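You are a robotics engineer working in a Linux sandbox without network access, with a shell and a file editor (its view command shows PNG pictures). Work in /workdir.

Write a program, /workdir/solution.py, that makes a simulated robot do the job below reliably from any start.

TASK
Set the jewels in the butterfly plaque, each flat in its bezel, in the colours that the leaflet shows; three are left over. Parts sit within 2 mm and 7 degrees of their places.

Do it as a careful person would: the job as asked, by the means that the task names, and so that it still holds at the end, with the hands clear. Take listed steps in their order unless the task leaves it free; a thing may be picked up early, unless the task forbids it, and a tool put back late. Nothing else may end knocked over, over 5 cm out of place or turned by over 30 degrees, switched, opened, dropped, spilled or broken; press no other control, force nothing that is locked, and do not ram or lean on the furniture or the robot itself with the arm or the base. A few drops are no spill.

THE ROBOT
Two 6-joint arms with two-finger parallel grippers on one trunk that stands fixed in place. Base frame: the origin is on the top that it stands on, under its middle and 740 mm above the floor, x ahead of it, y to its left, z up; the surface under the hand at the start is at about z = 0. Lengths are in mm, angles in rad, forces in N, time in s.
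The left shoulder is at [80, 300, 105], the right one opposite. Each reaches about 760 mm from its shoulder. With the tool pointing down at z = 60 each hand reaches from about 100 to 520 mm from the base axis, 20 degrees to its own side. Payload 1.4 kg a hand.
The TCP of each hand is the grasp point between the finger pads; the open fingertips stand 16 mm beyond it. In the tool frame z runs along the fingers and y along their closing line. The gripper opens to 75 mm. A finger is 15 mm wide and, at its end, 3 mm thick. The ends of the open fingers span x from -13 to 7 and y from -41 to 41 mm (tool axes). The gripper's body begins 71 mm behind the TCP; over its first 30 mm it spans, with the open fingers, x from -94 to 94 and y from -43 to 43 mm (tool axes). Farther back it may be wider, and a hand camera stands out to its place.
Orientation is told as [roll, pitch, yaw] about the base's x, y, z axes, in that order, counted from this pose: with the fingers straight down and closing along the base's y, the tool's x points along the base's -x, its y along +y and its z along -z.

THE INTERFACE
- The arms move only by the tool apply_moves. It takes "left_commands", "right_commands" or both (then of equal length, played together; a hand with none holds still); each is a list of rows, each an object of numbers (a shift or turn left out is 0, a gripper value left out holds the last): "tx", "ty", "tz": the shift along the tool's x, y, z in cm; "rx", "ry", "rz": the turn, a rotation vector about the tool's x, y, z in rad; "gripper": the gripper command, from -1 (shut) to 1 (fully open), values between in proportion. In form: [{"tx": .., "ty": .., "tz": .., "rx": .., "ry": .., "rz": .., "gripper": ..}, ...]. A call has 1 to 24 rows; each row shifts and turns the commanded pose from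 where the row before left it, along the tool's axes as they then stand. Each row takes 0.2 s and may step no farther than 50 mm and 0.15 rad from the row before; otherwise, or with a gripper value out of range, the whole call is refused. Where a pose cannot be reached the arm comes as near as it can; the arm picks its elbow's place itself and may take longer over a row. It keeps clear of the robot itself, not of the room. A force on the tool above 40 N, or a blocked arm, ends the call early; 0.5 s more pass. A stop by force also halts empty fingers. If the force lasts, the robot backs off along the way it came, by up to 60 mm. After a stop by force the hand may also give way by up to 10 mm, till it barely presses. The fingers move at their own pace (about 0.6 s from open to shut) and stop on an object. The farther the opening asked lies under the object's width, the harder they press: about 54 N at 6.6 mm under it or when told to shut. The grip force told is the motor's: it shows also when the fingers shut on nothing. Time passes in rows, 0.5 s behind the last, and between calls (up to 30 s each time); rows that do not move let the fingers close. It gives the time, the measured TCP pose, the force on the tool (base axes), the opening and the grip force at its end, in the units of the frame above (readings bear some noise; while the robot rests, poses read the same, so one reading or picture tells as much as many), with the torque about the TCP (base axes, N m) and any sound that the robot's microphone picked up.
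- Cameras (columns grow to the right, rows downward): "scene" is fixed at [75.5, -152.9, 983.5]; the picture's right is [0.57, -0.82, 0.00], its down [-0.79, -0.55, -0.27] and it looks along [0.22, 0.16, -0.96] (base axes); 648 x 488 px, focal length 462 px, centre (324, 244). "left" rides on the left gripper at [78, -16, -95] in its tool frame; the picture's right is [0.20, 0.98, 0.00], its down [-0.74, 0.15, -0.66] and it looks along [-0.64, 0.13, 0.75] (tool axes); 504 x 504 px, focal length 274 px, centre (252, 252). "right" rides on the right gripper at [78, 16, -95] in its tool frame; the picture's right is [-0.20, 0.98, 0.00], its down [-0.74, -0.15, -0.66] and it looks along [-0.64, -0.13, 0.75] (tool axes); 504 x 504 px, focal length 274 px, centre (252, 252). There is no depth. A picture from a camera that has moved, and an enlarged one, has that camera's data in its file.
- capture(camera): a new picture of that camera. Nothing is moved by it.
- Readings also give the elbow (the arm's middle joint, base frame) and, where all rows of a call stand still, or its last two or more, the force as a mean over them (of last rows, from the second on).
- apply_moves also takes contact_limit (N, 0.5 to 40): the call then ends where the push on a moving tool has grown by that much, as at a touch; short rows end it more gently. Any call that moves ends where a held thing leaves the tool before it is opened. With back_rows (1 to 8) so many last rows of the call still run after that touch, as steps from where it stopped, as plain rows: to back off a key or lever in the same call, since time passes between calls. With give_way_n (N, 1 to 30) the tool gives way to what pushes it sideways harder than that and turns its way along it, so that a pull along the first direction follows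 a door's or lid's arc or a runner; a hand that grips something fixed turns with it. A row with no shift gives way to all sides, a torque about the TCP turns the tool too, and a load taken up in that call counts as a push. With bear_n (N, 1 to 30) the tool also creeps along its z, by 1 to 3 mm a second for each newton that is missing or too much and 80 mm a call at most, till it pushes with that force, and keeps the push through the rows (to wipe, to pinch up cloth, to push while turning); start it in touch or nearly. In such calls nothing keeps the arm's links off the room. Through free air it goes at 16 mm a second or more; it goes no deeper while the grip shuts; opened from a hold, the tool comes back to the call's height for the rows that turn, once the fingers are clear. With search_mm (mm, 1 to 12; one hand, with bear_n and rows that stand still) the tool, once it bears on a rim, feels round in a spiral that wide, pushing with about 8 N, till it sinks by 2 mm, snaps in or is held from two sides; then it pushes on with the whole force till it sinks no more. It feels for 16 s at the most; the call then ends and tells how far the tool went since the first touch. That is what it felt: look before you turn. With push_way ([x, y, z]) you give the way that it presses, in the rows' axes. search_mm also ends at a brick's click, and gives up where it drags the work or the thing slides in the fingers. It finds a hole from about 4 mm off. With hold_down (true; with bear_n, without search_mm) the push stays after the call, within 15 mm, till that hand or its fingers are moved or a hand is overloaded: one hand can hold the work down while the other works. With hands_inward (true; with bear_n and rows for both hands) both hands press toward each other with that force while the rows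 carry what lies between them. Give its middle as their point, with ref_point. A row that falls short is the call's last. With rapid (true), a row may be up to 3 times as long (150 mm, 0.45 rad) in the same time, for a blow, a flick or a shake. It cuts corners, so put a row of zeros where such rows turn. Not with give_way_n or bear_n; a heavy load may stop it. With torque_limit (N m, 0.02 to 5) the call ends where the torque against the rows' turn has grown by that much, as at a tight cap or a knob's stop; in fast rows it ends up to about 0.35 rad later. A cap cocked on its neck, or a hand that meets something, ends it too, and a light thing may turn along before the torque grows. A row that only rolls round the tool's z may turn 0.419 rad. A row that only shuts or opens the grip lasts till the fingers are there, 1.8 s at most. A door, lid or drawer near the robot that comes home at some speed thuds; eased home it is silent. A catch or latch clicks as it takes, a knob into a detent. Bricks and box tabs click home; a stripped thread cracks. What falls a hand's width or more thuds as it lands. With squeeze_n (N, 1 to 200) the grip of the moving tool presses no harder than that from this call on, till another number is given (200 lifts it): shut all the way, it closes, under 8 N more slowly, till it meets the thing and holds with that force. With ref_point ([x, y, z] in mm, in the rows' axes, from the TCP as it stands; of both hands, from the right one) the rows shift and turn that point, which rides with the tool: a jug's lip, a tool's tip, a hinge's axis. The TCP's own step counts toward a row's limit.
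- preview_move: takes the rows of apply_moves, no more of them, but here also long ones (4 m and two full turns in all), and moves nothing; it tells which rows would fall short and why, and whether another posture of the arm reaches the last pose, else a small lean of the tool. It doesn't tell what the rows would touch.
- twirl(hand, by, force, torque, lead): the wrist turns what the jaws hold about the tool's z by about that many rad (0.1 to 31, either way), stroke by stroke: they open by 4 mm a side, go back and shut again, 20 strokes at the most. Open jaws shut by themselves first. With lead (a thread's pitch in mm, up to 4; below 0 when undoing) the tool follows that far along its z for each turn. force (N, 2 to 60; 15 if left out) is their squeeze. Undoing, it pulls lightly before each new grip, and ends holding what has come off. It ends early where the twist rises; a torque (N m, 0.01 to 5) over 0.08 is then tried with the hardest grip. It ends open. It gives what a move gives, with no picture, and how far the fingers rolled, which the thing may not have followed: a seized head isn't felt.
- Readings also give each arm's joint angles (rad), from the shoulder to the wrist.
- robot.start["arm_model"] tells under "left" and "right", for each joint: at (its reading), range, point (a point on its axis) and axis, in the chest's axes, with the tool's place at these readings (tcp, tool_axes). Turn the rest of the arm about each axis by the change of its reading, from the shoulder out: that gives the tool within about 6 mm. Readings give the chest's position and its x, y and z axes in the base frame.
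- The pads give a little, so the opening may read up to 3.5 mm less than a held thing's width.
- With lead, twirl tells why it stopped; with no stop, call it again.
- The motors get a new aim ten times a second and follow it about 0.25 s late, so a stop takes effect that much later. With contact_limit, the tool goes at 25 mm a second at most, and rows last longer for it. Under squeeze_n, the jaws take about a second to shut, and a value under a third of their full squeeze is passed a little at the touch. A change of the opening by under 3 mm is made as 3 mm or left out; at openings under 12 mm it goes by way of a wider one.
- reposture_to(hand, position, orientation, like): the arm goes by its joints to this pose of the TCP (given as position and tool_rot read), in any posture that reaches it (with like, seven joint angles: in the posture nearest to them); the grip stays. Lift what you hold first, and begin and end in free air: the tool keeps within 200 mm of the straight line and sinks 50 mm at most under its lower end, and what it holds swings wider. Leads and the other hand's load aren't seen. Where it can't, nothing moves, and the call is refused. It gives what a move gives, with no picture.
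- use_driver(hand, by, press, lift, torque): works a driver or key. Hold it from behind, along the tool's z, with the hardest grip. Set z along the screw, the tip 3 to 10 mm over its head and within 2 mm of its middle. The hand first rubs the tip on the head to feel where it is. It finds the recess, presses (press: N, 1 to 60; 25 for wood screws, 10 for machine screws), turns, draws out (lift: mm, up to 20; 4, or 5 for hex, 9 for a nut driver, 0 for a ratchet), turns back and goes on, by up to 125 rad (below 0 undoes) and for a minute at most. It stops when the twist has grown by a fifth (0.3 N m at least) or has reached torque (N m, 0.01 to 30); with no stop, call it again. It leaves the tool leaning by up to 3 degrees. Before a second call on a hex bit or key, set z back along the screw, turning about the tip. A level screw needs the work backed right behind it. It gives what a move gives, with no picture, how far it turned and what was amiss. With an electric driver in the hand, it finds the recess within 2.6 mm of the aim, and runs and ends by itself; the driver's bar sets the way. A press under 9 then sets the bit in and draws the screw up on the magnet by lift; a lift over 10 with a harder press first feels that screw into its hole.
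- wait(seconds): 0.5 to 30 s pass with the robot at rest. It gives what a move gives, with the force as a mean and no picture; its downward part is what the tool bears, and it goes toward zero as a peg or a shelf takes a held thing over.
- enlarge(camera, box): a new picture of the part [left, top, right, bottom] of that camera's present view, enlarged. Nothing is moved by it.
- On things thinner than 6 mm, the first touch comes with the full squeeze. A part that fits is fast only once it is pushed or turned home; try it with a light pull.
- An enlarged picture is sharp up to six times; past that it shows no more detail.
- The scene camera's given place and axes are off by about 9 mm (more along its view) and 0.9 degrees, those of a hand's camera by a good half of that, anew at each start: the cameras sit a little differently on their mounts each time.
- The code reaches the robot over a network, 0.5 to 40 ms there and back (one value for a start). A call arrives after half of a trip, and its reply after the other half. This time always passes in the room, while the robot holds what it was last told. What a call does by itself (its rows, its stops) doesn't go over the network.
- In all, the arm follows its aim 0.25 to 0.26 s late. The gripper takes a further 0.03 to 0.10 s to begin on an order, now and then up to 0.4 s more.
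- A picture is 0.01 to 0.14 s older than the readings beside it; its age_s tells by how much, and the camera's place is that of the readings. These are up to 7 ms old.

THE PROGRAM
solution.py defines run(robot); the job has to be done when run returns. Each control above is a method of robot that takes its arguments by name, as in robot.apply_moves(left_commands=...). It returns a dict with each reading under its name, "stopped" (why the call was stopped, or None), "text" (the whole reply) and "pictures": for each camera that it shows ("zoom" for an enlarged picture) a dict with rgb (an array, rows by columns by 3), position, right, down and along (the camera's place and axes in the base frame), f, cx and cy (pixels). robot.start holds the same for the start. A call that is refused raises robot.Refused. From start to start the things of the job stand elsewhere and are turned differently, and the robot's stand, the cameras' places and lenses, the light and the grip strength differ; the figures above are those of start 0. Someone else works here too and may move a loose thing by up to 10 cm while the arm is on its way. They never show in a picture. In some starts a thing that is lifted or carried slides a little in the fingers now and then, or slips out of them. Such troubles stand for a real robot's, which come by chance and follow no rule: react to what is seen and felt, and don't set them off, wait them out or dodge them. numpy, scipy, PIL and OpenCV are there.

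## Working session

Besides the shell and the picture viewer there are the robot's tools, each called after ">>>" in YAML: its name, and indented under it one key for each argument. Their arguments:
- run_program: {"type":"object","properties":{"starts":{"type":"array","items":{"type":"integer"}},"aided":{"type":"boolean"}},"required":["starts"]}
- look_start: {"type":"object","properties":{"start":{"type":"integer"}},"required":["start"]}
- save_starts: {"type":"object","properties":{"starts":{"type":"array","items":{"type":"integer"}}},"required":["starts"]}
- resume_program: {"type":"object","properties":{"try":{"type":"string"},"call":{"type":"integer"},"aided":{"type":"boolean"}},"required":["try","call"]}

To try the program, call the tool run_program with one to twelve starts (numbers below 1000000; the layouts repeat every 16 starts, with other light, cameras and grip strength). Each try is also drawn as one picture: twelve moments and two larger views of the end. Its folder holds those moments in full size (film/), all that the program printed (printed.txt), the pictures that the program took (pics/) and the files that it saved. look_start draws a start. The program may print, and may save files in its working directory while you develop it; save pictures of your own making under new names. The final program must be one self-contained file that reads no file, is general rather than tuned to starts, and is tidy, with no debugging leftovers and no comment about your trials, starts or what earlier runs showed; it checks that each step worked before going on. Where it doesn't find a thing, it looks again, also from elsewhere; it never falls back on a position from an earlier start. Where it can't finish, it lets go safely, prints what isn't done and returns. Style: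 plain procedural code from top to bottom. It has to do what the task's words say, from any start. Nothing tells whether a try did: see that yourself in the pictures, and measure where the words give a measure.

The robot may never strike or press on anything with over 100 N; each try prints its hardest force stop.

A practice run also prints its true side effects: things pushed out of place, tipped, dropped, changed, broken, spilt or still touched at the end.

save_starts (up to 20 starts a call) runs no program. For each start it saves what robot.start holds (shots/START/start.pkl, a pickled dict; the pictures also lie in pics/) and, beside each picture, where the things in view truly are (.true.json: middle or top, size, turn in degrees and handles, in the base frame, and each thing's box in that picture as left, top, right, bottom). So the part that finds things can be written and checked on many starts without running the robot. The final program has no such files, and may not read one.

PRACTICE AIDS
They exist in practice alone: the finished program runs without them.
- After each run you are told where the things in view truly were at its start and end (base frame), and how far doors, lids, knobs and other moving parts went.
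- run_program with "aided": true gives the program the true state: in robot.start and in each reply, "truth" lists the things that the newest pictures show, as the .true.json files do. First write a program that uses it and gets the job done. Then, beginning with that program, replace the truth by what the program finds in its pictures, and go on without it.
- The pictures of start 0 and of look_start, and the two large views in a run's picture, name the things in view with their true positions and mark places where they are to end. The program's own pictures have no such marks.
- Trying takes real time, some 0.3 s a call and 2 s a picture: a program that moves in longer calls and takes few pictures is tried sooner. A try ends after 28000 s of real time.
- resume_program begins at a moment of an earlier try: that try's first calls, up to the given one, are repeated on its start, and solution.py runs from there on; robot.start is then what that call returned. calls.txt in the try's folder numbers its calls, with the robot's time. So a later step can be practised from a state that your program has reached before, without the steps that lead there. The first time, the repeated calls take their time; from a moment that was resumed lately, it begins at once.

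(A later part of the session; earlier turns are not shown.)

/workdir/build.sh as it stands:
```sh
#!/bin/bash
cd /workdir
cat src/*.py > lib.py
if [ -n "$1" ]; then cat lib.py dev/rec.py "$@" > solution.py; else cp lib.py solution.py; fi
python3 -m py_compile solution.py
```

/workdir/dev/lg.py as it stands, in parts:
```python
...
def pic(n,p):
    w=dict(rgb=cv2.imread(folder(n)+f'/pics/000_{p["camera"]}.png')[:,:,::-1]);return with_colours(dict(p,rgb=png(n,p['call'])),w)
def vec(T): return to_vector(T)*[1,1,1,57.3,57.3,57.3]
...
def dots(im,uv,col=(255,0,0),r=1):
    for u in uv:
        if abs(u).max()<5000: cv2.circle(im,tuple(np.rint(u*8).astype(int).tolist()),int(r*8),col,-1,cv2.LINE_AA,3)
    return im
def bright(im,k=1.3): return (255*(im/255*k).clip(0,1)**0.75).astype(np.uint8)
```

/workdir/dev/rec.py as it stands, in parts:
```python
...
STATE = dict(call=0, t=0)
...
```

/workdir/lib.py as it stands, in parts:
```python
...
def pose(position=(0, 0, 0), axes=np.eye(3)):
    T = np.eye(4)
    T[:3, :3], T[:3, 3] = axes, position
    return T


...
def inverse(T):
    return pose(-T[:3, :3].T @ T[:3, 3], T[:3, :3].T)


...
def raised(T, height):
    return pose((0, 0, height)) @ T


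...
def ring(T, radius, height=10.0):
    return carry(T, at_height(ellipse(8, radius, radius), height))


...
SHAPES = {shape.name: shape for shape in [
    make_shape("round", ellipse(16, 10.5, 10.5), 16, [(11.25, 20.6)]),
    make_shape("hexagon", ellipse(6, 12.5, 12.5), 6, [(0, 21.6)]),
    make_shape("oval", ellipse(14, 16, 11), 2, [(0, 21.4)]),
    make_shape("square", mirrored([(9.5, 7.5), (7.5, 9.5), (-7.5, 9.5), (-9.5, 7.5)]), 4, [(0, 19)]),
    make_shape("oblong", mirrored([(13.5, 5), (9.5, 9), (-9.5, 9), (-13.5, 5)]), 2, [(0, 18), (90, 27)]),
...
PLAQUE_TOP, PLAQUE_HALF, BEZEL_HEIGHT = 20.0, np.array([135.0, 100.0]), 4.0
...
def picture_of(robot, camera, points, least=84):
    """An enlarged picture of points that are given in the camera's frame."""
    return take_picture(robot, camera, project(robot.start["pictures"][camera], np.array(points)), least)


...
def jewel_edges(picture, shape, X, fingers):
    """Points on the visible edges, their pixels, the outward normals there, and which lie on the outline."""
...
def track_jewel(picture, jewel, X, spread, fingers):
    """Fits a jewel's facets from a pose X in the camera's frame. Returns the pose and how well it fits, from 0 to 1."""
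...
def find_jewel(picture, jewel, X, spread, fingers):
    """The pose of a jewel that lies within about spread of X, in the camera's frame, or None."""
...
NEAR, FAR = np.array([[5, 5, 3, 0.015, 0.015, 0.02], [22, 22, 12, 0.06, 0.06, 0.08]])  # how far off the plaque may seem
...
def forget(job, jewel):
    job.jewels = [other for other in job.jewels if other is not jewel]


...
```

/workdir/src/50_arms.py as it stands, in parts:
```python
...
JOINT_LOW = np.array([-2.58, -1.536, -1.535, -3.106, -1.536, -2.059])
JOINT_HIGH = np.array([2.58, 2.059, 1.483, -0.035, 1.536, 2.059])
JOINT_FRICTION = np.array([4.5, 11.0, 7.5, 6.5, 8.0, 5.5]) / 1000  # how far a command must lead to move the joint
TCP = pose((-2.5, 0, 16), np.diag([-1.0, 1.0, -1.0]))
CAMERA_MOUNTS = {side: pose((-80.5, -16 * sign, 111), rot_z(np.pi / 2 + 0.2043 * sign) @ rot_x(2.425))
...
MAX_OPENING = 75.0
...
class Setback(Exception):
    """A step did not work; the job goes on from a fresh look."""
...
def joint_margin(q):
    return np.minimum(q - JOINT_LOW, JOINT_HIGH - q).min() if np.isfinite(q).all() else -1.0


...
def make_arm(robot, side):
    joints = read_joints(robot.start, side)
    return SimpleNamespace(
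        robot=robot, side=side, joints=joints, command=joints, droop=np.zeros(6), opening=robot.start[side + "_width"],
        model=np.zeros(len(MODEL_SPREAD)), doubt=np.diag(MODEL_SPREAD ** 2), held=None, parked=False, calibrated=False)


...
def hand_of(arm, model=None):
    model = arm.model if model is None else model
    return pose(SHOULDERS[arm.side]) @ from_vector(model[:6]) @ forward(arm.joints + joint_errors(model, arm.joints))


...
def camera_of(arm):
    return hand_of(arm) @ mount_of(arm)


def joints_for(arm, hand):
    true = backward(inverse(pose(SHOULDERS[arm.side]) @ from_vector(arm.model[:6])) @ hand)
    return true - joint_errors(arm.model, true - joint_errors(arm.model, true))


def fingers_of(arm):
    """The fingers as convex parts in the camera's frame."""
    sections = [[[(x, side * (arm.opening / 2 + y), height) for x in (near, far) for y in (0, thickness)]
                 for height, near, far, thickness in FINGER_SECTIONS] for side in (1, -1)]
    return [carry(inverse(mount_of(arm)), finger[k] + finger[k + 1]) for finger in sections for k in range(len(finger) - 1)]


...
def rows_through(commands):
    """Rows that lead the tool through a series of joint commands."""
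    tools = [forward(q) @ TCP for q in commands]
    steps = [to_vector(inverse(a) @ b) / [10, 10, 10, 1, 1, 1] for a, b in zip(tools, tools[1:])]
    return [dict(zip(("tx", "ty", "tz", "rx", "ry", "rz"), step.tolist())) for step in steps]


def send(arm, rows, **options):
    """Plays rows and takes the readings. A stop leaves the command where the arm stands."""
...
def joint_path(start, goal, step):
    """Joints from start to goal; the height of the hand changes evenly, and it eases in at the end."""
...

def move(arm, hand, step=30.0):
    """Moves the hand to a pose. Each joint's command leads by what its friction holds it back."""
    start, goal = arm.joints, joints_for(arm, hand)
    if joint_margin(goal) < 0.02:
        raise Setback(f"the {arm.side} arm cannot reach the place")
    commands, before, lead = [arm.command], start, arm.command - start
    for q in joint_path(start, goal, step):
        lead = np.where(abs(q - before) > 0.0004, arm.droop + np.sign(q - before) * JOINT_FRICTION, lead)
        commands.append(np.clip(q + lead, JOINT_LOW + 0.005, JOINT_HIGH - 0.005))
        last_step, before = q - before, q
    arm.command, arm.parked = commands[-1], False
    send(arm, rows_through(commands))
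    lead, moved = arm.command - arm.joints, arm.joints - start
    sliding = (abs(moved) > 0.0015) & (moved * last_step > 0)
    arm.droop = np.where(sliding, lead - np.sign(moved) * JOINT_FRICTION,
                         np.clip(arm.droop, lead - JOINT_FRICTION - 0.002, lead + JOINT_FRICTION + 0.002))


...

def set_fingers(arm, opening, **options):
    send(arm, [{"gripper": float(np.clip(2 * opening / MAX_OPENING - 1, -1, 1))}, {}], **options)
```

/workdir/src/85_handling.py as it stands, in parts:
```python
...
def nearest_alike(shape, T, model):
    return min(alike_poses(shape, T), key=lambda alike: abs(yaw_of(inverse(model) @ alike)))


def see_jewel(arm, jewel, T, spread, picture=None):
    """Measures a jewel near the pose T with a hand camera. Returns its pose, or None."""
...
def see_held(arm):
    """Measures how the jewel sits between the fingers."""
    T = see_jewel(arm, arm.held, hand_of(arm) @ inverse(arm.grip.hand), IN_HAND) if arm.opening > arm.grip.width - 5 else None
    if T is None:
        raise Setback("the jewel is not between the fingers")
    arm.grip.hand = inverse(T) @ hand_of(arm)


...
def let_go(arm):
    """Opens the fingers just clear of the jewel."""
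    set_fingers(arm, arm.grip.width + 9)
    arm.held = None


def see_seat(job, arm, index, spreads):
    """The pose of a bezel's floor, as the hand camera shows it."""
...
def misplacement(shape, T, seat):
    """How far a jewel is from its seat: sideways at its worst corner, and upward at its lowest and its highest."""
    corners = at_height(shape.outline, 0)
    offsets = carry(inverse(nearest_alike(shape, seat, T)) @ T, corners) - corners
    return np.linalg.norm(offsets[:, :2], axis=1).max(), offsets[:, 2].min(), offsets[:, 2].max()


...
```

```bash
cd /workdir; cat src/85_handling.py src/90_job.py; cat dev/rec.py dev/lg.py dev/tr.py dev/truth.py dev/x1.py dev/x2.py
```

```text
# ---------------------------------------------------------------- taking and setting

SQUEEZE = 20.0
RESTING, IN_HAND = np.array([4, 4, 3, 0.04, 0.04, 0.1]), np.array([3, 3, 3, 0.08, 0.08, 0.08])  # spread of a jewel's pose


def nearest_alike(shape, T, model):
    return min(alike_poses(shape, T), key=lambda alike: abs(yaw_of(inverse(model) @ alike)))


def see_jewel(arm, jewel, T, spread, picture=None):
    """Measures a jewel near the pose T with a hand camera. Returns its pose, or None."""
    X = inverse(camera_of(arm)) @ T
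    if picture is None:
        picture = picture_of(arm.robot, arm.side, ring(X, abs(jewel.shape.outline).max() + 10))
    fit = best_track(picture, jewel, [X], spread, fingers_of(arm))
    if fit is None or fit.score < 0.35:
        tilted = [X @ from_vector(np.r_[0, 0, 10, tilt * way, 0]) @ pose((0, 0, -10)) for tilt in (0.17, 0.35) for way in ellipse(6, 1, 1)]
        fit = best_track(picture, jewel, [X] + tilted, IN_HAND * 2, fingers_of(arm))
    return None if fit is None else nearest_alike(jewel.shape, camera_of(arm) @ fit.X, T)


def see_held(arm):
    """Measures how the jewel sits between the fingers."""
    T = see_jewel(arm, arm.held, hand_of(arm) @ inverse(arm.grip.hand), IN_HAND) if arm.opening > arm.grip.width - 5 else None
    if T is None:
        raise Setback("the jewel is not between the fingers")
    arm.grip.hand = inverse(T) @ hand_of(arm)


def pick(job, plan):
    arm, jewel, grip = plan.arm, plan.jewel, plan.grip
    hand = plan.start @ grip.hand
    set_fingers(arm, MAX_OPENING)
    travel(job, arm, raised(hand, TRAVEL_HEIGHT - hand[2, 3]))
    seen = identify(job, arm.side, camera_of(arm), plan.start[:3, 3] + [0, 0, 10], jewel.hue, 28)
    T = seen and see_jewel(arm, seen, seen.pose, RESTING, seen.picture)
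    if T is None or seen.shape is not jewel.shape:
        forget(job, jewel)
        note_jewels(job, arm)
        raise Setback("the jewel is not where it was")
    T = jewel.pose = nearest_alike(jewel.shape, T, plan.start)
    if abs(yaw_of(inverse(plan.start) @ T)) > 0.3:
        raise Setback("the jewel lies turned")
    set_fingers(arm, grip.width + 2 * CLEARANCE)
    settle(arm, raised(T @ grip.hand, 18), within=2.5)
    for _ in range(6):
        settle(arm, (levelled(T, T[2, 3]) if tilt_of(T) < 0.06 else T) @ grip.hand, within=1.0, step=10.0)
        T = see_jewel(arm, jewel, T, RESTING)
        if T is None:
            raise Setback("the jewel is not between the open fingers")
        jewel.pose = T
        error = to_vector(inverse(T @ grip.hand) @ hand_of(arm))
        if (abs(error) < [1.5, 2.0, 0.9, 0.06, 0.06, 0.06]).all():
            break
    else:
        raise Setback("the fingers do not come to the jewel's sides")
    arm.held, arm.grip = jewel, grip
    set_fingers(arm, 0, squeeze_n=SQUEEZE)
    if from_plaque(job, T[:3, 3]) > 35 and all(apart(T, place) > 30 for place in job.vacated):
        job.vacated.append(T)
    move(arm, raised(hand_of(arm), 15), 10.0)
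    see_held(arm)


def let_go(arm):
    """Opens the fingers just clear of the jewel."""
    set_fingers(arm, arm.grip.width + 9)
    arm.held = None


def see_seat(job, arm, index, spreads):
    """The pose of a bezel's floor, as the hand camera shows it."""
    plaque = see_plaque(job, arm, take_picture(job.robot, arm.side), spreads)
    if plaque is None:
        lift(arm)
        raise Setback("the plaque is not where it was")
    return plaque @ SEATS[index]


def misplacement(shape, T, seat):
    """How far a jewel is from its seat: sideways at its worst corner, and upward at its lowest and its highest."""
    corners = at_height(shape.outline, 0)
    offsets = carry(inverse(nearest_alike(shape, seat, T)) @ T, corners) - corners
    return np.linalg.norm(offsets[:, :2], axis=1).max(), offsets[:, 2].min(), offsets[:, 2].max()


def set_in_bezel(job, arm, index, seat):
    jewel = arm.held
    hand = seat @ arm.grip.hand
    travel(job, arm, raised(hand, TRAVEL_HEIGHT - hand[2, 3]))
    expected, seat = seat, nearest_alike(jewel.shape, see_seat(job, arm, index, [NEAR, FAR]), seat)
    see_held(arm)
    if apart(seat, expected) > 15:
        raise Setback("the plaque has moved")
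    settle(arm, raised(seat, 18) @ arm.grip.hand, within=2.0)
    for _ in range(4):
        for look in range(8):
            settle(arm, raised(seat, BEZEL_HEIGHT + 2.5) @ arm.grip.hand, within=0.6, step=6.0)
            seat = nearest_alike(jewel.shape, see_seat(job, arm, index, [None, NEAR]), seat)
            see_held(arm)
            aside, _, top = misplacement(jewel.shape, hand_of(arm) @ inverse(arm.grip.hand), seat)
            if aside < 0.6 + 0.1 * look and top < BEZEL_HEIGHT + 5:
                break
        move(arm, raised(seat, -2) @ arm.grip.hand, 2.0)
        seat = nearest_alike(jewel.shape, see_seat(job, arm, index, [None, NEAR]), seat)
        see_held(arm)
        aside, _, top = misplacement(jewel.shape, hand_of(arm) @ inverse(arm.grip.hand), seat)
        if top < 2.2 and aside < 1.8:
            break
    else:
        raise Setback("the jewel does not sink into its bezel")
    let_go(arm)
    jewel.pose = seat
    move(arm, raised(hand_of(arm), 16), 5.0)
    seat = nearest_alike(jewel.shape, see_seat(job, arm, index, [None, NEAR]), seat)
    T = see_jewel(arm, jewel, seat, IN_HAND)
    if T is None or not is_seated(jewel.shape, T, seat):
        raise Setback("the jewel does not lie flat in its bezel")
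    jewel.seat = index


def is_seated(shape, T, seat):
    aside, bottom, top = misplacement(shape, T, seat)
    return aside < 1.8 and top < 2.2 and top - bottom < 2.0


def set_down(job, arm, T):
    """Sets the held jewel down at a free place."""
    jewel = arm.held
    hand = T @ arm.grip.hand
    travel(job, arm, raised(hand, TRAVEL_HEIGHT - hand[2, 3]))
    see_held(arm)
    settle(arm, raised(T, 8) @ arm.grip.hand)
    settle(arm, raised(T, -3) @ arm.grip.hand, within=3.5, step=3.0)
    let_go(arm)
    jewel.pose = T
    move(arm, raised(hand_of(arm), 20), 6.0)


# ---------------------------------------------------------------- the job

DIRECT_LIMIT = 5.0  # beyond this cost a jewel is rather set down on the way and taken anew


def calibrate(job, arm):
    """Learns an arm's model, and makes sure that nobody moved the plaque meanwhile."""
    for _ in range(4):
        before, learnt = job.plaque, learn_arm(job, arm)
        note_jewels(job)
        park(job, arm)
        find_plaque(job)
        if learnt and apart(before, job.plaque) < 6 and abs(yaw_of(inverse(before) @ job.plaque)) < 0.04:
            job.plaque, arm.calibrated = before, True
            return


def advance(job, index):
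    """Takes the next step toward filling a bezel."""
    seat = job.plaque @ SEATS[index]
    for arm in job.arms:
        if arm.held:
            cost, alike = best_stance(job, arm, arm.held, seat, arm.grip)
            if cost < DIRECT_LIMIT:
                return set_in_bezel(job, arm, index, alike)
            relay = best_relay(job, arm, arm.held, arm.grip, seat)
            if relay is None:
                raise Setback("no hand can bring the jewel to its bezel")
            return set_down(job, arm, relay)
    jewels = search_jewels(job, index)
    plans = [best_transfer(job, jewel, jewel.pose, seat, DIRECT_LIMIT) for jewel in jewels]
    if not any(plan.arm for plan in plans):
        plans = [best_transfer(job, jewel, jewel.pose, None) for jewel in jewels]
    if not any(plan.arm for plan in plans):
        raise Setback("no fitting jewel is within sight and reach")
    return pick(job, min(plans, key=lambda plan: plan.cost))


def recover(job):
    """After a setback: raises the hands and finds out what they hold."""
    for arm in job.arms:
        lift(arm)
        if arm.held:
            try:
                see_held(arm)
            except Setback:
                forget(job, arm.held)
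                arm.held = None
                set_fingers(arm, MAX_OPENING)


def fill(job, index):
    troubled = False
    for _ in range(12):
        try:
            if troubled:
                recover(job)
            troubled = False
            advance(job, index)
        except Setback as setback:
            print(f"{BEZELS[index][0]}: {setback}")
            troubled = True
        if any(jewel.seat == index for jewel in job.jewels):
            return True
    return False


def run(robot):
    job = SimpleNamespace(robot=robot, arms=[make_arm(robot, side) for side in SHOULDERS], jewels=[], vacated=[],
                          scene=given_camera(robot.start["pictures"]["scene"]))
    find_plaque(job)
    for arm in job.arms:
        calibrate(job, arm)
    job.hues = read_leaflet(job)
    for index in range(len(BEZELS)):
        if not fill(job, index):
            break
    for arm in job.arms:
        park(job, arm)


# ---- dev recorder
import pickle, time, traceback
LOG = []
STATE = dict(call=0, t=0)
def _slim(v):
    if isinstance(v, dict) and "rgb" in v:
        return {k: x for k, x in v.items() if k not in ("rgb", "colours")}
    if isinstance(v, SimpleNamespace):
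        d = vars(v)
        if "edge_points" in d: return d["name"]
        if "arms" in d: return dict(plaque=d.get("plaque"))
        return {k: _slim(x) for k, x in d.items() if k not in ("robot", "picture", "doubt")}
    if isinstance(v, (list, tuple)): return [_slim(x) for x in v]
    if isinstance(v, np.ndarray): return v.copy()
    if isinstance(v, (int, float, str, bool, type(None), np.generic)): return v
    return None
class _Robot:
    def __init__(s, r): s.r = r; s.start = r.start; s.Refused = r.Refused
    def __getattr__(s, name):
        def call(**kw):
            STATE["call"] += 1
            r = getattr(s.r, name)(**kw)
            STATE["t"] = r.get("t", STATE["t"])
            for p in r.get("pictures", {}).values(): p["call"] = STATE["call"]; p["camera"] = kw.get("camera")
            LOG.append(dict(kind=name, call=STATE["call"], kw=kw, r={k: v for k, v in r.items() if k != "pictures" and (k != "text" or r.get("stopped") or "out of reach" in v)}))
            return r
        return call
def _wrap(name):
    f = globals()[name]
    def g(*a, **k):
        e = dict(kind=name, call=STATE["call"], t=STATE["t"], args=_slim(a)); LOG.append(e)
        try:
            r = f(*a, **k)
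        except Setback as x:
            e["error"] = str(x); raise
        e.update(result=_slim(r), end=STATE["call"], after=_slim(a[:2])); return r
    globals()[name] = g
for _n in ("track_plaque see_plaque best_track see_jewel see_held move set_fingers pick set_in_bezel set_down misplacement identify "
           "see_fingertips find_fingertip calibrate find_plaque note_jewels fill read_leaflet leaflet_hues check_plaque see_seat").split():
    if _n in globals(): _wrap(_n)
_run = run
def run(robot):
    t0 = time.time()
    try:
        _run(_Robot(robot))
    except Exception:
        traceback.print_exc(); print(traceback.format_exc()[-900:])
    print("calls", STATE["call"], "robot time", STATE["t"], "real", round(time.time() - t0), "cpu", round(time.process_time()))
    pickle.dump(LOG, open("log.pkl", "wb"))
import sys,pickle,glob,json;sys.path.insert(0,'/workdir')
from lib import *
import lib
np.set_printoptions(suppress=True,linewidth=190,precision=2)
def folder(n): return glob.glob(f'/workdir/runs/{int(n):03d}_*')[0]
def load(n): return pickle.load(open(folder(n)+'/log.pkl','rb'))
_F={}
def png(n,call):
    if n not in _F:
        fs=sorted((f for f in glob.glob(folder(n)+'/pics/*.png') if not f.split('/')[-1].startswith('000_')),key=lambda f:int(f.split('/')[-1].split('_')[0]))
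        _F[n]=dict(zip([e['call'] for e in load(n) if e['kind'] in('capture','enlarge')],fs))
    return cv2.imread(_F[n][call])[:,:,::-1].copy()
def pic(n,p):
    w=dict(rgb=cv2.imread(folder(n)+f'/pics/000_{p["camera"]}.png')[:,:,::-1]);return with_colours(dict(p,rgb=png(n,p['call'])),w)
def vec(T): return to_vector(T)*[1,1,1,57.3,57.3,57.3]
def show(ims,cols=4,name='a',size=378):
    ims=[cv2.resize(i,(size,int(size*i.shape[0]/i.shape[1])),interpolation=cv2.INTER_AREA) for i in ims];ims=[np.pad(i,((0,size-i.shape[0]),(0,0),(0,0))) for i in ims]
    ims+=[ims[0]*0]*(-len(ims)%cols);cv2.imwrite(f'/workdir/tmp/{name}.png',np.vstack([np.hstack(ims[i:i+cols]) for i in range(0,len(ims),cols)])[:,:,::-1])
def dots(im,uv,col=(255,0,0),r=1):
    for u in uv:
        if abs(u).max()<5000: cv2.circle(im,tuple(np.rint(u*8).astype(int).tolist()),int(r*8),col,-1,cv2.LINE_AA,3)
    return im
def bright(im,k=1.3): return (255*(im/255*k).clip(0,1)**0.75).astype(np.uint8)
from lg import *
# usage: tr.py run from to  -> trace and picture sheet
n=int(sys.argv[1]);a,b=(int(sys.argv[2]),int(sys.argv[3])) if len(sys.argv)>3 else (0,1e9)
L=load(n);ims={};NS=SimpleNamespace
for e in L:
    if not a<=e['call']<=b: continue
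    k=e['kind'];r=e.get('result');err=e.get('error','')
    if k=='move':
        if err: print(e['call'],'move',err);continue
        A=NS(**e['after'][0]);H=hand_of(A);G=e['args'][1];print(e['call'],'  move',A.side[0],G[:3,3].round(1),'err',(H[:3,3]-G[:3,3]).round(1),vec(inverse(G)@H)[3:].round(1),'droop',(A.droop*1000).round())
    elif k=='apply_moves':
        if e['r']['stopped'] or 'text' in e['r']: print(e['call'],'STOP',e['r']['stopped'],e['r'].get('text','')[:300])
    elif k=='set_fingers': print(e['call'],'fingers',round(e['args'][1],1),'->',e.get('after',[{}])[0].get('opening'),err)
    elif k=='best_track':
        p=e['args'][0];print(p['call'],'    track',e['args'][1]['shape'],len(e['args'][2]),None if r is None else (round(r['covered'],2),round(r['score'],2),vec(inverse(e['args'][2][0])@r['X']).round(1)))
        P=pic(n,p);im=bright(P['rgb']);X=e['args'][2][0] if r is None else r['X']
        dots(im,jewel_edges(P,SHAPES[e['args'][1]['shape']],X,e['args'][4] if len(e['args'])>4 else (),False)[1],(255,0,0) if r is None else (255,255,255),1.2)
        cv2.putText(im,str(p['call']),(5,25),0,0.9,(255,255,0),2);ims[p['call']]=im
    elif k=='see_plaque':
        print(e['call'],'    plaque',None if r is None else vec(inverse(e['after'][0]['plaque'])@r).round(1),'' if np.allclose(e['args'][0]['plaque'],e.get('after',e['args'])[0]['plaque']) else 'MOVED')
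        if r is None: p=e['args'][2];im=png(n,p['call']);cv2.putText(im,str(p['call']),(5,25),0,0.9,(255,255,0),2);ims[p['call']]=im
    elif k=='see_held': print(e['call'],'    held',err or vec(inverse(e['after'][0]['grip']['hand'])).round(1))
    elif k=='misplacement': print(e['call'],'    off',vec(inverse(nearest_alike(SHAPES[e['args'][0]],e['args'][2],e['args'][1]))@e['args'][1]).round(1),np.round(r,1))
    elif k=='identify': print(e['call'],'identify',e['args'][1],e['args'][3].round(),round(np.degrees(e['args'][4])),None if r is None else (r['shape'],vec(r['pose'])[[0,1,5]].round()))
    elif k in('pick','set_in_bezel','set_down','fill','calibrate','see_fingertips','check_plaque'): print(e['call'],k.upper(),r if r is not None else '',err)
if ims: show(list(ims.values())[-20:],5,size=302)
import json,glob,numpy as np,pickle
def truth(n):
    T={}
    for f in glob.glob(f'/workdir/shots/{n}/pics/*.true.json'):
        for t in json.load(open(f))['things']: T[(t['name'],*t['centre'])]=t
    return list(T.values())
def start(n): return pickle.load(open(f'/workdir/shots/{n}/start.pkl','rb'))
def read_leaflet(job):
    h=dict(red=-2,orange=20,yellow=47,green=134,teal=188,blue=229,purple=262,pink=-26)
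    return [np.radians(h[c]) for c in "blue red yellow teal teal pink pink purple purple orange orange green green".split()]
_fill=fill
def fill(job,index): return index<4 and _fill(job,index)
def _run(robot):
    rng=np.random.default_rng(0);D=[]
    for side,r,b in (('left',260,-0.3),('right',420,0.6)):
        arm=make_arm(robot,side);move(arm,upright_hand(arm,r,b,70));c0=arm.command.copy()
        def go(cs,tag):
            before=arm.command;arm.command=cs[-1];send(arm,rows_through([before]+list(cs)));D.append((side,tag,arm.command.copy(),arm.joints.copy()))
        # slow staircase
        for k in list(range(1,13))+list(range(11,-13,-1))+list(range(-11,13)): go([c0+k*0.002],'stair')
        for n in (1,4):
            for i in range(40):
                c=c0+rng.uniform(-1,1,6)*0.02;go([arm.command+(c-arm.command)*(k+1)/n for k in range(n)],'rand%d'%n)
        for i in range(25):
            c=c0+rng.uniform(-1,1,6)*0.008
            go([c+JOINT_FRICTION*a for a in (1.5,1.5,-1.3,-1.3,1.1,1.1,-0.9,-0.9,0.7,0.7,-0.5,-0.5,0)],'dither')
        for i in range(25):
            c=c0+rng.uniform(-1,1,6)*0.008
            go([c+JOINT_FRICTION*a*(-1)**k for k,a in enumerate(np.linspace(2.2,0,14))],'dither1')
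        for i in range(3): go([arm.command],'still')
        move(arm,upright_hand(arm,300,0,100))
    pickle.dump(D,open('d.pkl','wb'))
```

```bash
cd /workdir; ls runs; ls shots | tr '\n' ' '; ls shots/0 shots/0/pics; ls pics | head; cat dev/a5.py; cat dev/t6.py; cat dev/t7.py
```

```text
002_start3
003_start3
004_start3
005_start3
006_start3
007_start3
008_start5
0 1 10 11 12 13 14 15 2 3 4 5 6 7 8 9 shots/0:
pics
start.pkl

shots/0/pics:
000_left.json
000_left.png
000_left.true.json
000_right.json
000_right.png
000_right.true.json
000_scene.json
000_scene.png
000_scene.true.json
from lg import *
from scipy.optimize import least_squares
D=pickle.load(open(folder(8)+'/d.pkl','rb'))
for side in('left','right'):
    E=[d for d in D if d[0]==side and d[1][:4] in('stai','rand')];C=np.array([d[2] for d in E])*1000;Q=np.array([d[3] for d in E])*1000
    res=[]
    for j in range(6):
        def f(x):
            F,qs,d=x;out=[]
            for k in range(1,len(E)):
                s=C[k-1,j]-Q[k-1,j]-d;dc=C[k,j]-C[k-1,j];g=np.linspace(0,abs(dc),80)*np.sign(dc)
                need=g+np.sign(dc)*max(F-s*np.sign(dc),-3)*(1-np.exp(-abs(g)/qs))
                out.append(np.interp(abs(dc),np.maximum.accumulate(need*np.sign(dc)),abs(g))*np.sign(dc)-(Q[k,j]-Q[k-1,j]))
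            return np.array(out)
        r=least_squares(f,[8,3,0],bounds=([0,.2,-40],[40,30,40]));res.append(r.fun);print(side,j,r.x,r.fun[:59].std().round(2),r.fun[59:].std().round(2))
    res=np.array(res).T;print(np.corrcoef(res.T))
    V=np.array([vec(inverse(forward(Q[0]/1000))@forward((Q[0]+r)/1000)) for r in res]);print(V[:59].std(0),V[59:].std(0))
import sys;sys.path.insert(0,'/workdir')
from lib import *
from truth import *
import time
names="blue red yellow teal teal pink pink purple purple orange orange green green".split()
for n in range(16):
    class R: start=start(n)
    T=truth(n);P=[t for t in T if 'plaque' in t['name']][0]
    job=SimpleNamespace(robot=R,arms=[make_arm(R,s) for s in SHOULDERS],vacated=[],scene=given_camera(R.start['pictures']['scene']))
    for a in job.arms: a.calibrated=True
    job.plaque=flat_pose(*P['centre'][:2],20,np.radians(P['yaw']))
    g=guess_plaque(R.start['pictures']['scene'],job.scene)
    if abs(wrapped(yaw_of(g)-yaw_of(job.plaque)))>1: print('yaw differs',np.degrees(yaw_of(g)),P['yaw'])
    job.jewels=[SimpleNamespace(col=t['name'].split()[0],shape=SHAPES[t['name'].split()[1]],seat=None,pose=flat_pose(*t['centre'][:2],4,np.radians(t['yaw']))) for t in T if t['name'].endswith('jewel')]
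    out=[];t0=time.time()
    for i in range(13):
        J=[j for j in job.jewels if j.seat is None and j.col==names[i] and j.shape.name==BEZELS[i][0]]
        if not J: out.append('  ?  ');continue
        seat=job.plaque@SEATS[i]
        p=min([best_transfer(job,j,j.pose,seat,5) for j in J],key=lambda p:p.cost)
        if p.arm: out.append('%s%.1f/%d'%(p.arm.side[0],p.cost,round(tilt_of(p.grip.hand)/.12)))
        else:
            p=min([best_transfer(job,j,j.pose,None) for j in J],key=lambda p:p.cost)
            if not p.arm: out.append('UNREACH');continue
            job.vacated.append(p.jewel.pose);r=best_relay(job,p.arm,p.jewel,p.grip,seat)
            out.append('RELAY(%s/%d %s)'%(p.arm.side[0],round(tilt_of(p.grip.hand)/.12),None if r is None else r[:3,3].round().astype(int)))
        job.vacated.append(p.jewel.pose);p.jewel.seat=i
    print(n,*out,round(time.time()-t0))
from lg import *
import time
L=load(7);seen=set();ims=[];rng=np.random.default_rng(0)
for e in L:
    if e['kind']=='best_track' and e['args'][0]['call'] not in seen:
        p=e['args'][0];seen.add(p['call']);P=pic(7,p);j=SimpleNamespace(shape=SHAPES[e['args'][1]['shape']],hue=e['args'][1]['hue']);X0=e['args'][2][0];F=e['args'][4]
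        sp=np.array([3,3,3,.08,.08,.08]);t=time.time();X=find_jewel(P,j,X0,sp,F);t=time.time()-t
        if X is None: print(p['call'],None);continue
        ok=0
        for k in range(8):
            Y=find_jewel(P,j,X@from_vector(rng.normal(size=6)*sp*.8),sp,F);ok+=Y is not None and abs(vec(inverse(X)@Y)).max()<1.5
        print(p['call'],round(track_jewel(P,j,X,sp,F)[0],2),vec(inverse(X0)@X),ok,round(t,2))
        ims+=[dots(bright(P['rgb']),jewel_edges(P,j.shape,X,F)[1],(255,255,0),1.2),np.dstack([(edge_distances(P).min(0)==0)*np.uint8(255)]*3)]
show(ims[-8:],4)
```

View /workdir/start0/pics/000_scene.png

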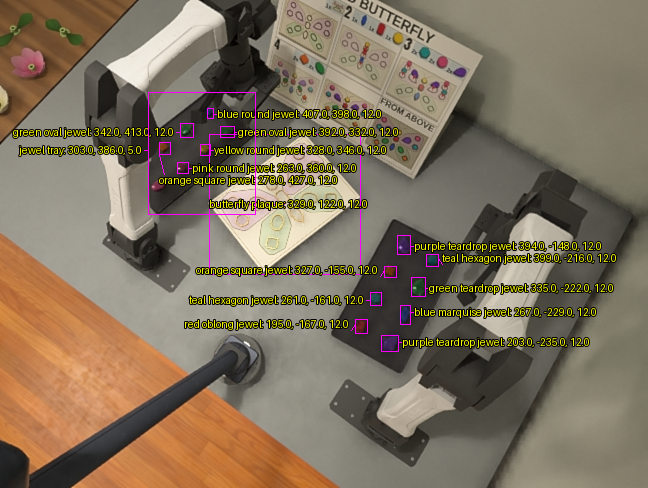

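```bash
cd /workdir; python3 - <<'E'
import re
p='src/50_arms.py';s=open(p).read()
s=s.replace('''JOINT_FRICTION = np.array([4.5, 11.0, 7.5, 6.5, 8.0, 5.5]) / 1000  # how far a command must lead to move the joint
''','''JOINT_FRICTION = np.array([5.0, 12.0, 8.5, 5.5, 7.0, 6.0]) / 1000  # how far a sliding joint trails its command
JOINT_GIVE = np.array([3.0, 1.5, 2.0, 2.5, 2.3, 3.0]) / 1000  # the motion over which that builds up
''')
s=s.replace("command=joints, droop=np.zeros(6), opening","command=joints, droop=np.zeros(6), drag=np.zeros(6), opening")
a=s.index('def move(arm');b=s.index('def set_fingers')
s=s[:a]+'''def dragged(drag, change):
    """How far friction holds the joints back once they have moved by a change."""
    return drag + (np.sign(change) * JOINT_FRICTION - drag) * (1 - np.exp(-abs(change) / JOINT_GIVE))


def move(arm, hand, step=30.0, touching=False):
    """Moves the hand to a pose. The commands lead by what friction and weight hold each joint back.

    A free move also measures the weight's share; a hand that is touching something cannot."""
    goal = joints_for(arm, hand)
    if joint_margin(goal) < 0.02:
        raise Setback(f"the {arm.side} arm cannot reach the place")
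    commands, path, drags = [arm.command], [arm.joints] + joint_path(arm.joints, goal, step), [arm.drag]
    for before, q in zip(path, path[1:]):
        drags.append(dragged(drags[-1], q - before))
        commands.append(np.clip(q + arm.droop + drags[-1], JOINT_LOW + 0.005, JOINT_HIGH - 0.005))
    arm.command, arm.parked = commands[-1], False
    send(arm, rows_through(commands))
    short = abs(goal - path[0]) < 0.03
    arm.drag = np.where(short, dragged(arm.drag, arm.joints - path[0]), drags[-1])
    if not touching:
        arm.droop = arm.command - arm.joints - arm.drag


def settle(arm, hand, within=1.5, step=30.0):
    """Moves till the readings show the hand near a pose."""
    for attempt in range(4):
        move(arm, hand, step)
        if np.linalg.norm(hand_of(arm)[:3, 3] - hand[:3, 3]) < within + 0.25 * attempt:
            break


'''+s[b:]
open(p,'w').write(s)

p='src/85_handling.py';s=open(p).read()
a=s.index('def see_jewel');b=s.index('def see_held')
s=s[:a]+'''def see_jewel(arm, jewel, T, spread, picture=None):
    """Measures a jewel near the pose T with a hand camera. Returns its pose, or None."""
    X = inverse(camera_of(arm)) @ T
    if picture is None:
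        picture = picture_of(arm.robot, arm.side, ring(X, abs(jewel.shape.outline).max() + 10))
    for widening in (1, 2.5):
        found = find_jewel(picture, jewel, X, spread * widening, fingers_of(arm))
        if found is not None:
            return nearest_alike(jewel.shape, camera_of(arm) @ found, T)
    return None


'''+s[b:]
a=s.index('    for _ in range(4):\n        for look');b=s.index('    let_go(arm)\n    jewel.pose = seat')
s=s[:a]+'''    for _ in range(6):
        for look in range(6):
            settle(arm, raised(seat, BEZEL_HEIGHT + 2.5) @ arm.grip.hand, within=0.8, step=6.0)
            seat = nearest_alike(jewel.shape, see_seat(job, arm, index, [None, NEAR]), seat)
            if look == 0:
                see_held(arm)
            aside, _, top = misplacement(jewel.shape, hand_of(arm) @ inverse(arm.grip.hand), seat)
            if aside < 0.9 + 0.15 * look and top < BEZEL_HEIGHT + 5:
                break
        for _ in range(3):
            move(arm, raised(seat, -2) @ arm.grip.hand, 3.0, touching=True)
            seat = nearest_alike(jewel.shape, see_seat(job, arm, index, [None, NEAR]), seat)
            see_held(arm)
            aside, _, top = misplacement(jewel.shape, hand_of(arm) @ inverse(arm.grip.hand), seat)
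            if top < 2.2 and aside < 1.8:
                break
        if top < 2.2 and aside < 1.8:
            break
    else:
        raise Setback("the jewel does not sink into its bezel")
'''+s[b:]
s=s.replace("    settle(arm, raised(T, -3) @ arm.grip.hand, within=3.5, step=3.0)\n","    move(arm, raised(T, -3) @ arm.grip.hand, 3.0, touching=True)\n")
open(p,'w').write(s)

p='src/90_job.py';s=open(p).read()
s=s.replace('''            except Setback:
                forget(job, arm.held)
                arm.held = None
                set_fingers(arm, MAX_OPENING)
''','''            except Setback:
                if arm.opening < 5:
                    forget(job, arm.held)
                    arm.held = None
                    set_fingers(arm, MAX_OPENING)
''')
open(p,'w').write(s)

p='dev/rec.py';s=open(p).read()
s=s.replace('best_track','find_jewel')
open(p,'w').write(s)
p='dev/tr.py';s=open(p).read()
a=s.index("    elif k=='best_track'");b=s.index("    elif k=='see_plaque'")
s=s[:a]+'''    elif k=='find_jewel':
        p=e['args'][0];P=pic(n,p);j=NS(shape=SHAPES[e['args'][1]['shape']],hue=e['args'][1]['hue']);X0=e['args'][2];F=e['args'][4]
        print(p['call'],'    jewel',j.shape.name,None if r is None else (round(track_jewel(P,j,r,e['args'][3],F)[0],2),vec(inverse(X0)@r).round(1).tolist()))
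        im=bright(P['rgb']);dots(im,jewel_edges(P,j.shape,X0 if r is None else r,F)[1],(255,0,0) if r is None else (255,255,255),1.2)
        cv2.putText(im,str(p['call']),(5,25),0,0.9,(255,255,0),2);ims[p['call']]=im
'''+s[b:]
s=s.replace("'droop',(A.droop*1000).round())","'droop',(A.droop*1000).round(),'F',np.round([x for x in L if x['call']==e['end'] and x['kind']=='apply_moves'][0]['r'][A.side+'_wrist_force']))")
open(p,'w').write(s)
E
cat > dev/x1.py <<'E'
def read_leaflet(job):
    h=dict(red=-2,orange=20,yellow=47,green=134,teal=188,blue=229,purple=262,pink=-26)
    return [np.radians(h[c]) for c in "blue red yellow teal teal pink pink purple purple orange orange green green".split()]
_fill=fill
def fill(job,index): return index<5 and STATE['call']<700 and _fill(job,index)
E
./build.sh dev/x1.py
```

```text
(no output)
```

>>> run_program:
  starts: [3]

```text
start 3: the program ran to its end; ended at 230 s after 321 calls; force stops 0; side effects: none; picture: runs/009_start3/film.png
truly, at the start (base frame, mm): butterfly plaque middle [240.0, 63.0, 12.0], turned -84.0 degrees; yellow round jewel middle [318.0, 273.0, 12.0], turned -9.0 degrees; red oblong jewel middle [192.0, -168.0, 12.0], turned -2.0 degrees; blue marquise jewel middle [254.0, -239.0, 12.0], turned 9.0 degrees; purple teardrop jewel middle [190.0, -236.0, 12.0], turned -19.0 degrees; pink round jewel middle [252.0, 273.0, 12.0], turned -25.0 degrees; teal hexagon jewel middle [258.0, -171.0, 12.0], turned 17.0 degrees; green oval jewel middle [317.0, 341.0, 12.0], turned 13.0 degrees; orange square jewel middle [251.0, 341.0, 12.0], turned 1.0 degrees; purple teardrop jewel middle [391.0, -177.0, 12.0], turned 19.0 degrees; pink round jewel middle [185.0, 340.0, 12.0],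 turned 4.0 degrees; teal hexagon jewel middle [386.0, -245.0, 12.0], turned 31.0 degrees; green oval jewel middle [384.0, 274.0, 12.0], turned -20.0 degrees; orange square jewel middle [324.0, -174.0, 12.0], turned 1.0 degrees; blue round jewel middle [383.0, 342.0, 12.0], turned -1.0 degrees; green teardrop jewel middle [322.0, -242.0, 12.0], turned 4.0 degrees
truly, at the end (base frame, mm): butterfly plaque middle [240.0, 63.0, 12.0], turned -84.0 degrees; yellow round jewel middle [285.0, 68.0, 28.0], turned -40.0 degrees; red oblong jewel middle [248.0, 64.0, 28.0], turned 6.0 degrees; blue marquise jewel middle [198.0, 59.0, 28.0], turned 6.0 degrees; purple teardrop jewel middle [190.0, -236.0, 12.0], turned -19.0 degrees; pink round jewel middle [252.0, 273.0, 12.0], turned -25.0 degrees; teal hexagon jewel middle [250.0, 164.0, 28.0], turned 80.0 degrees; green oval jewel middle [317.0, 341.0, 12.0], turned 13.0 degrees; orange square jewel middle [251.0, 341.0, 12.0], turned 1.0 degrees; purple teardrop jewel middle [391.0, -177.0, 12.0], turned 19.0 degrees; pink round jewel middle [185.0, 340.0, 12.0], turned 4.0 degrees; teal hexagon jewel middle [269.0, -35.0, 28.0], turned 51.0 degrees; green oval jewel middle [384.0, 274.0, 12.0], turned -20.0 degrees; orange square jewel middle [324.0, -174.0, 12.0], turned 1.0 degrees; green teardrop jewel middle [322.0, -242.0, 12.0], turned 4.0 degrees; jewel tray middle [284.0, 307.0, 5.0], turned -89.0 degrees
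calls 321 robot time 230.1 real 309 cpu 21
```

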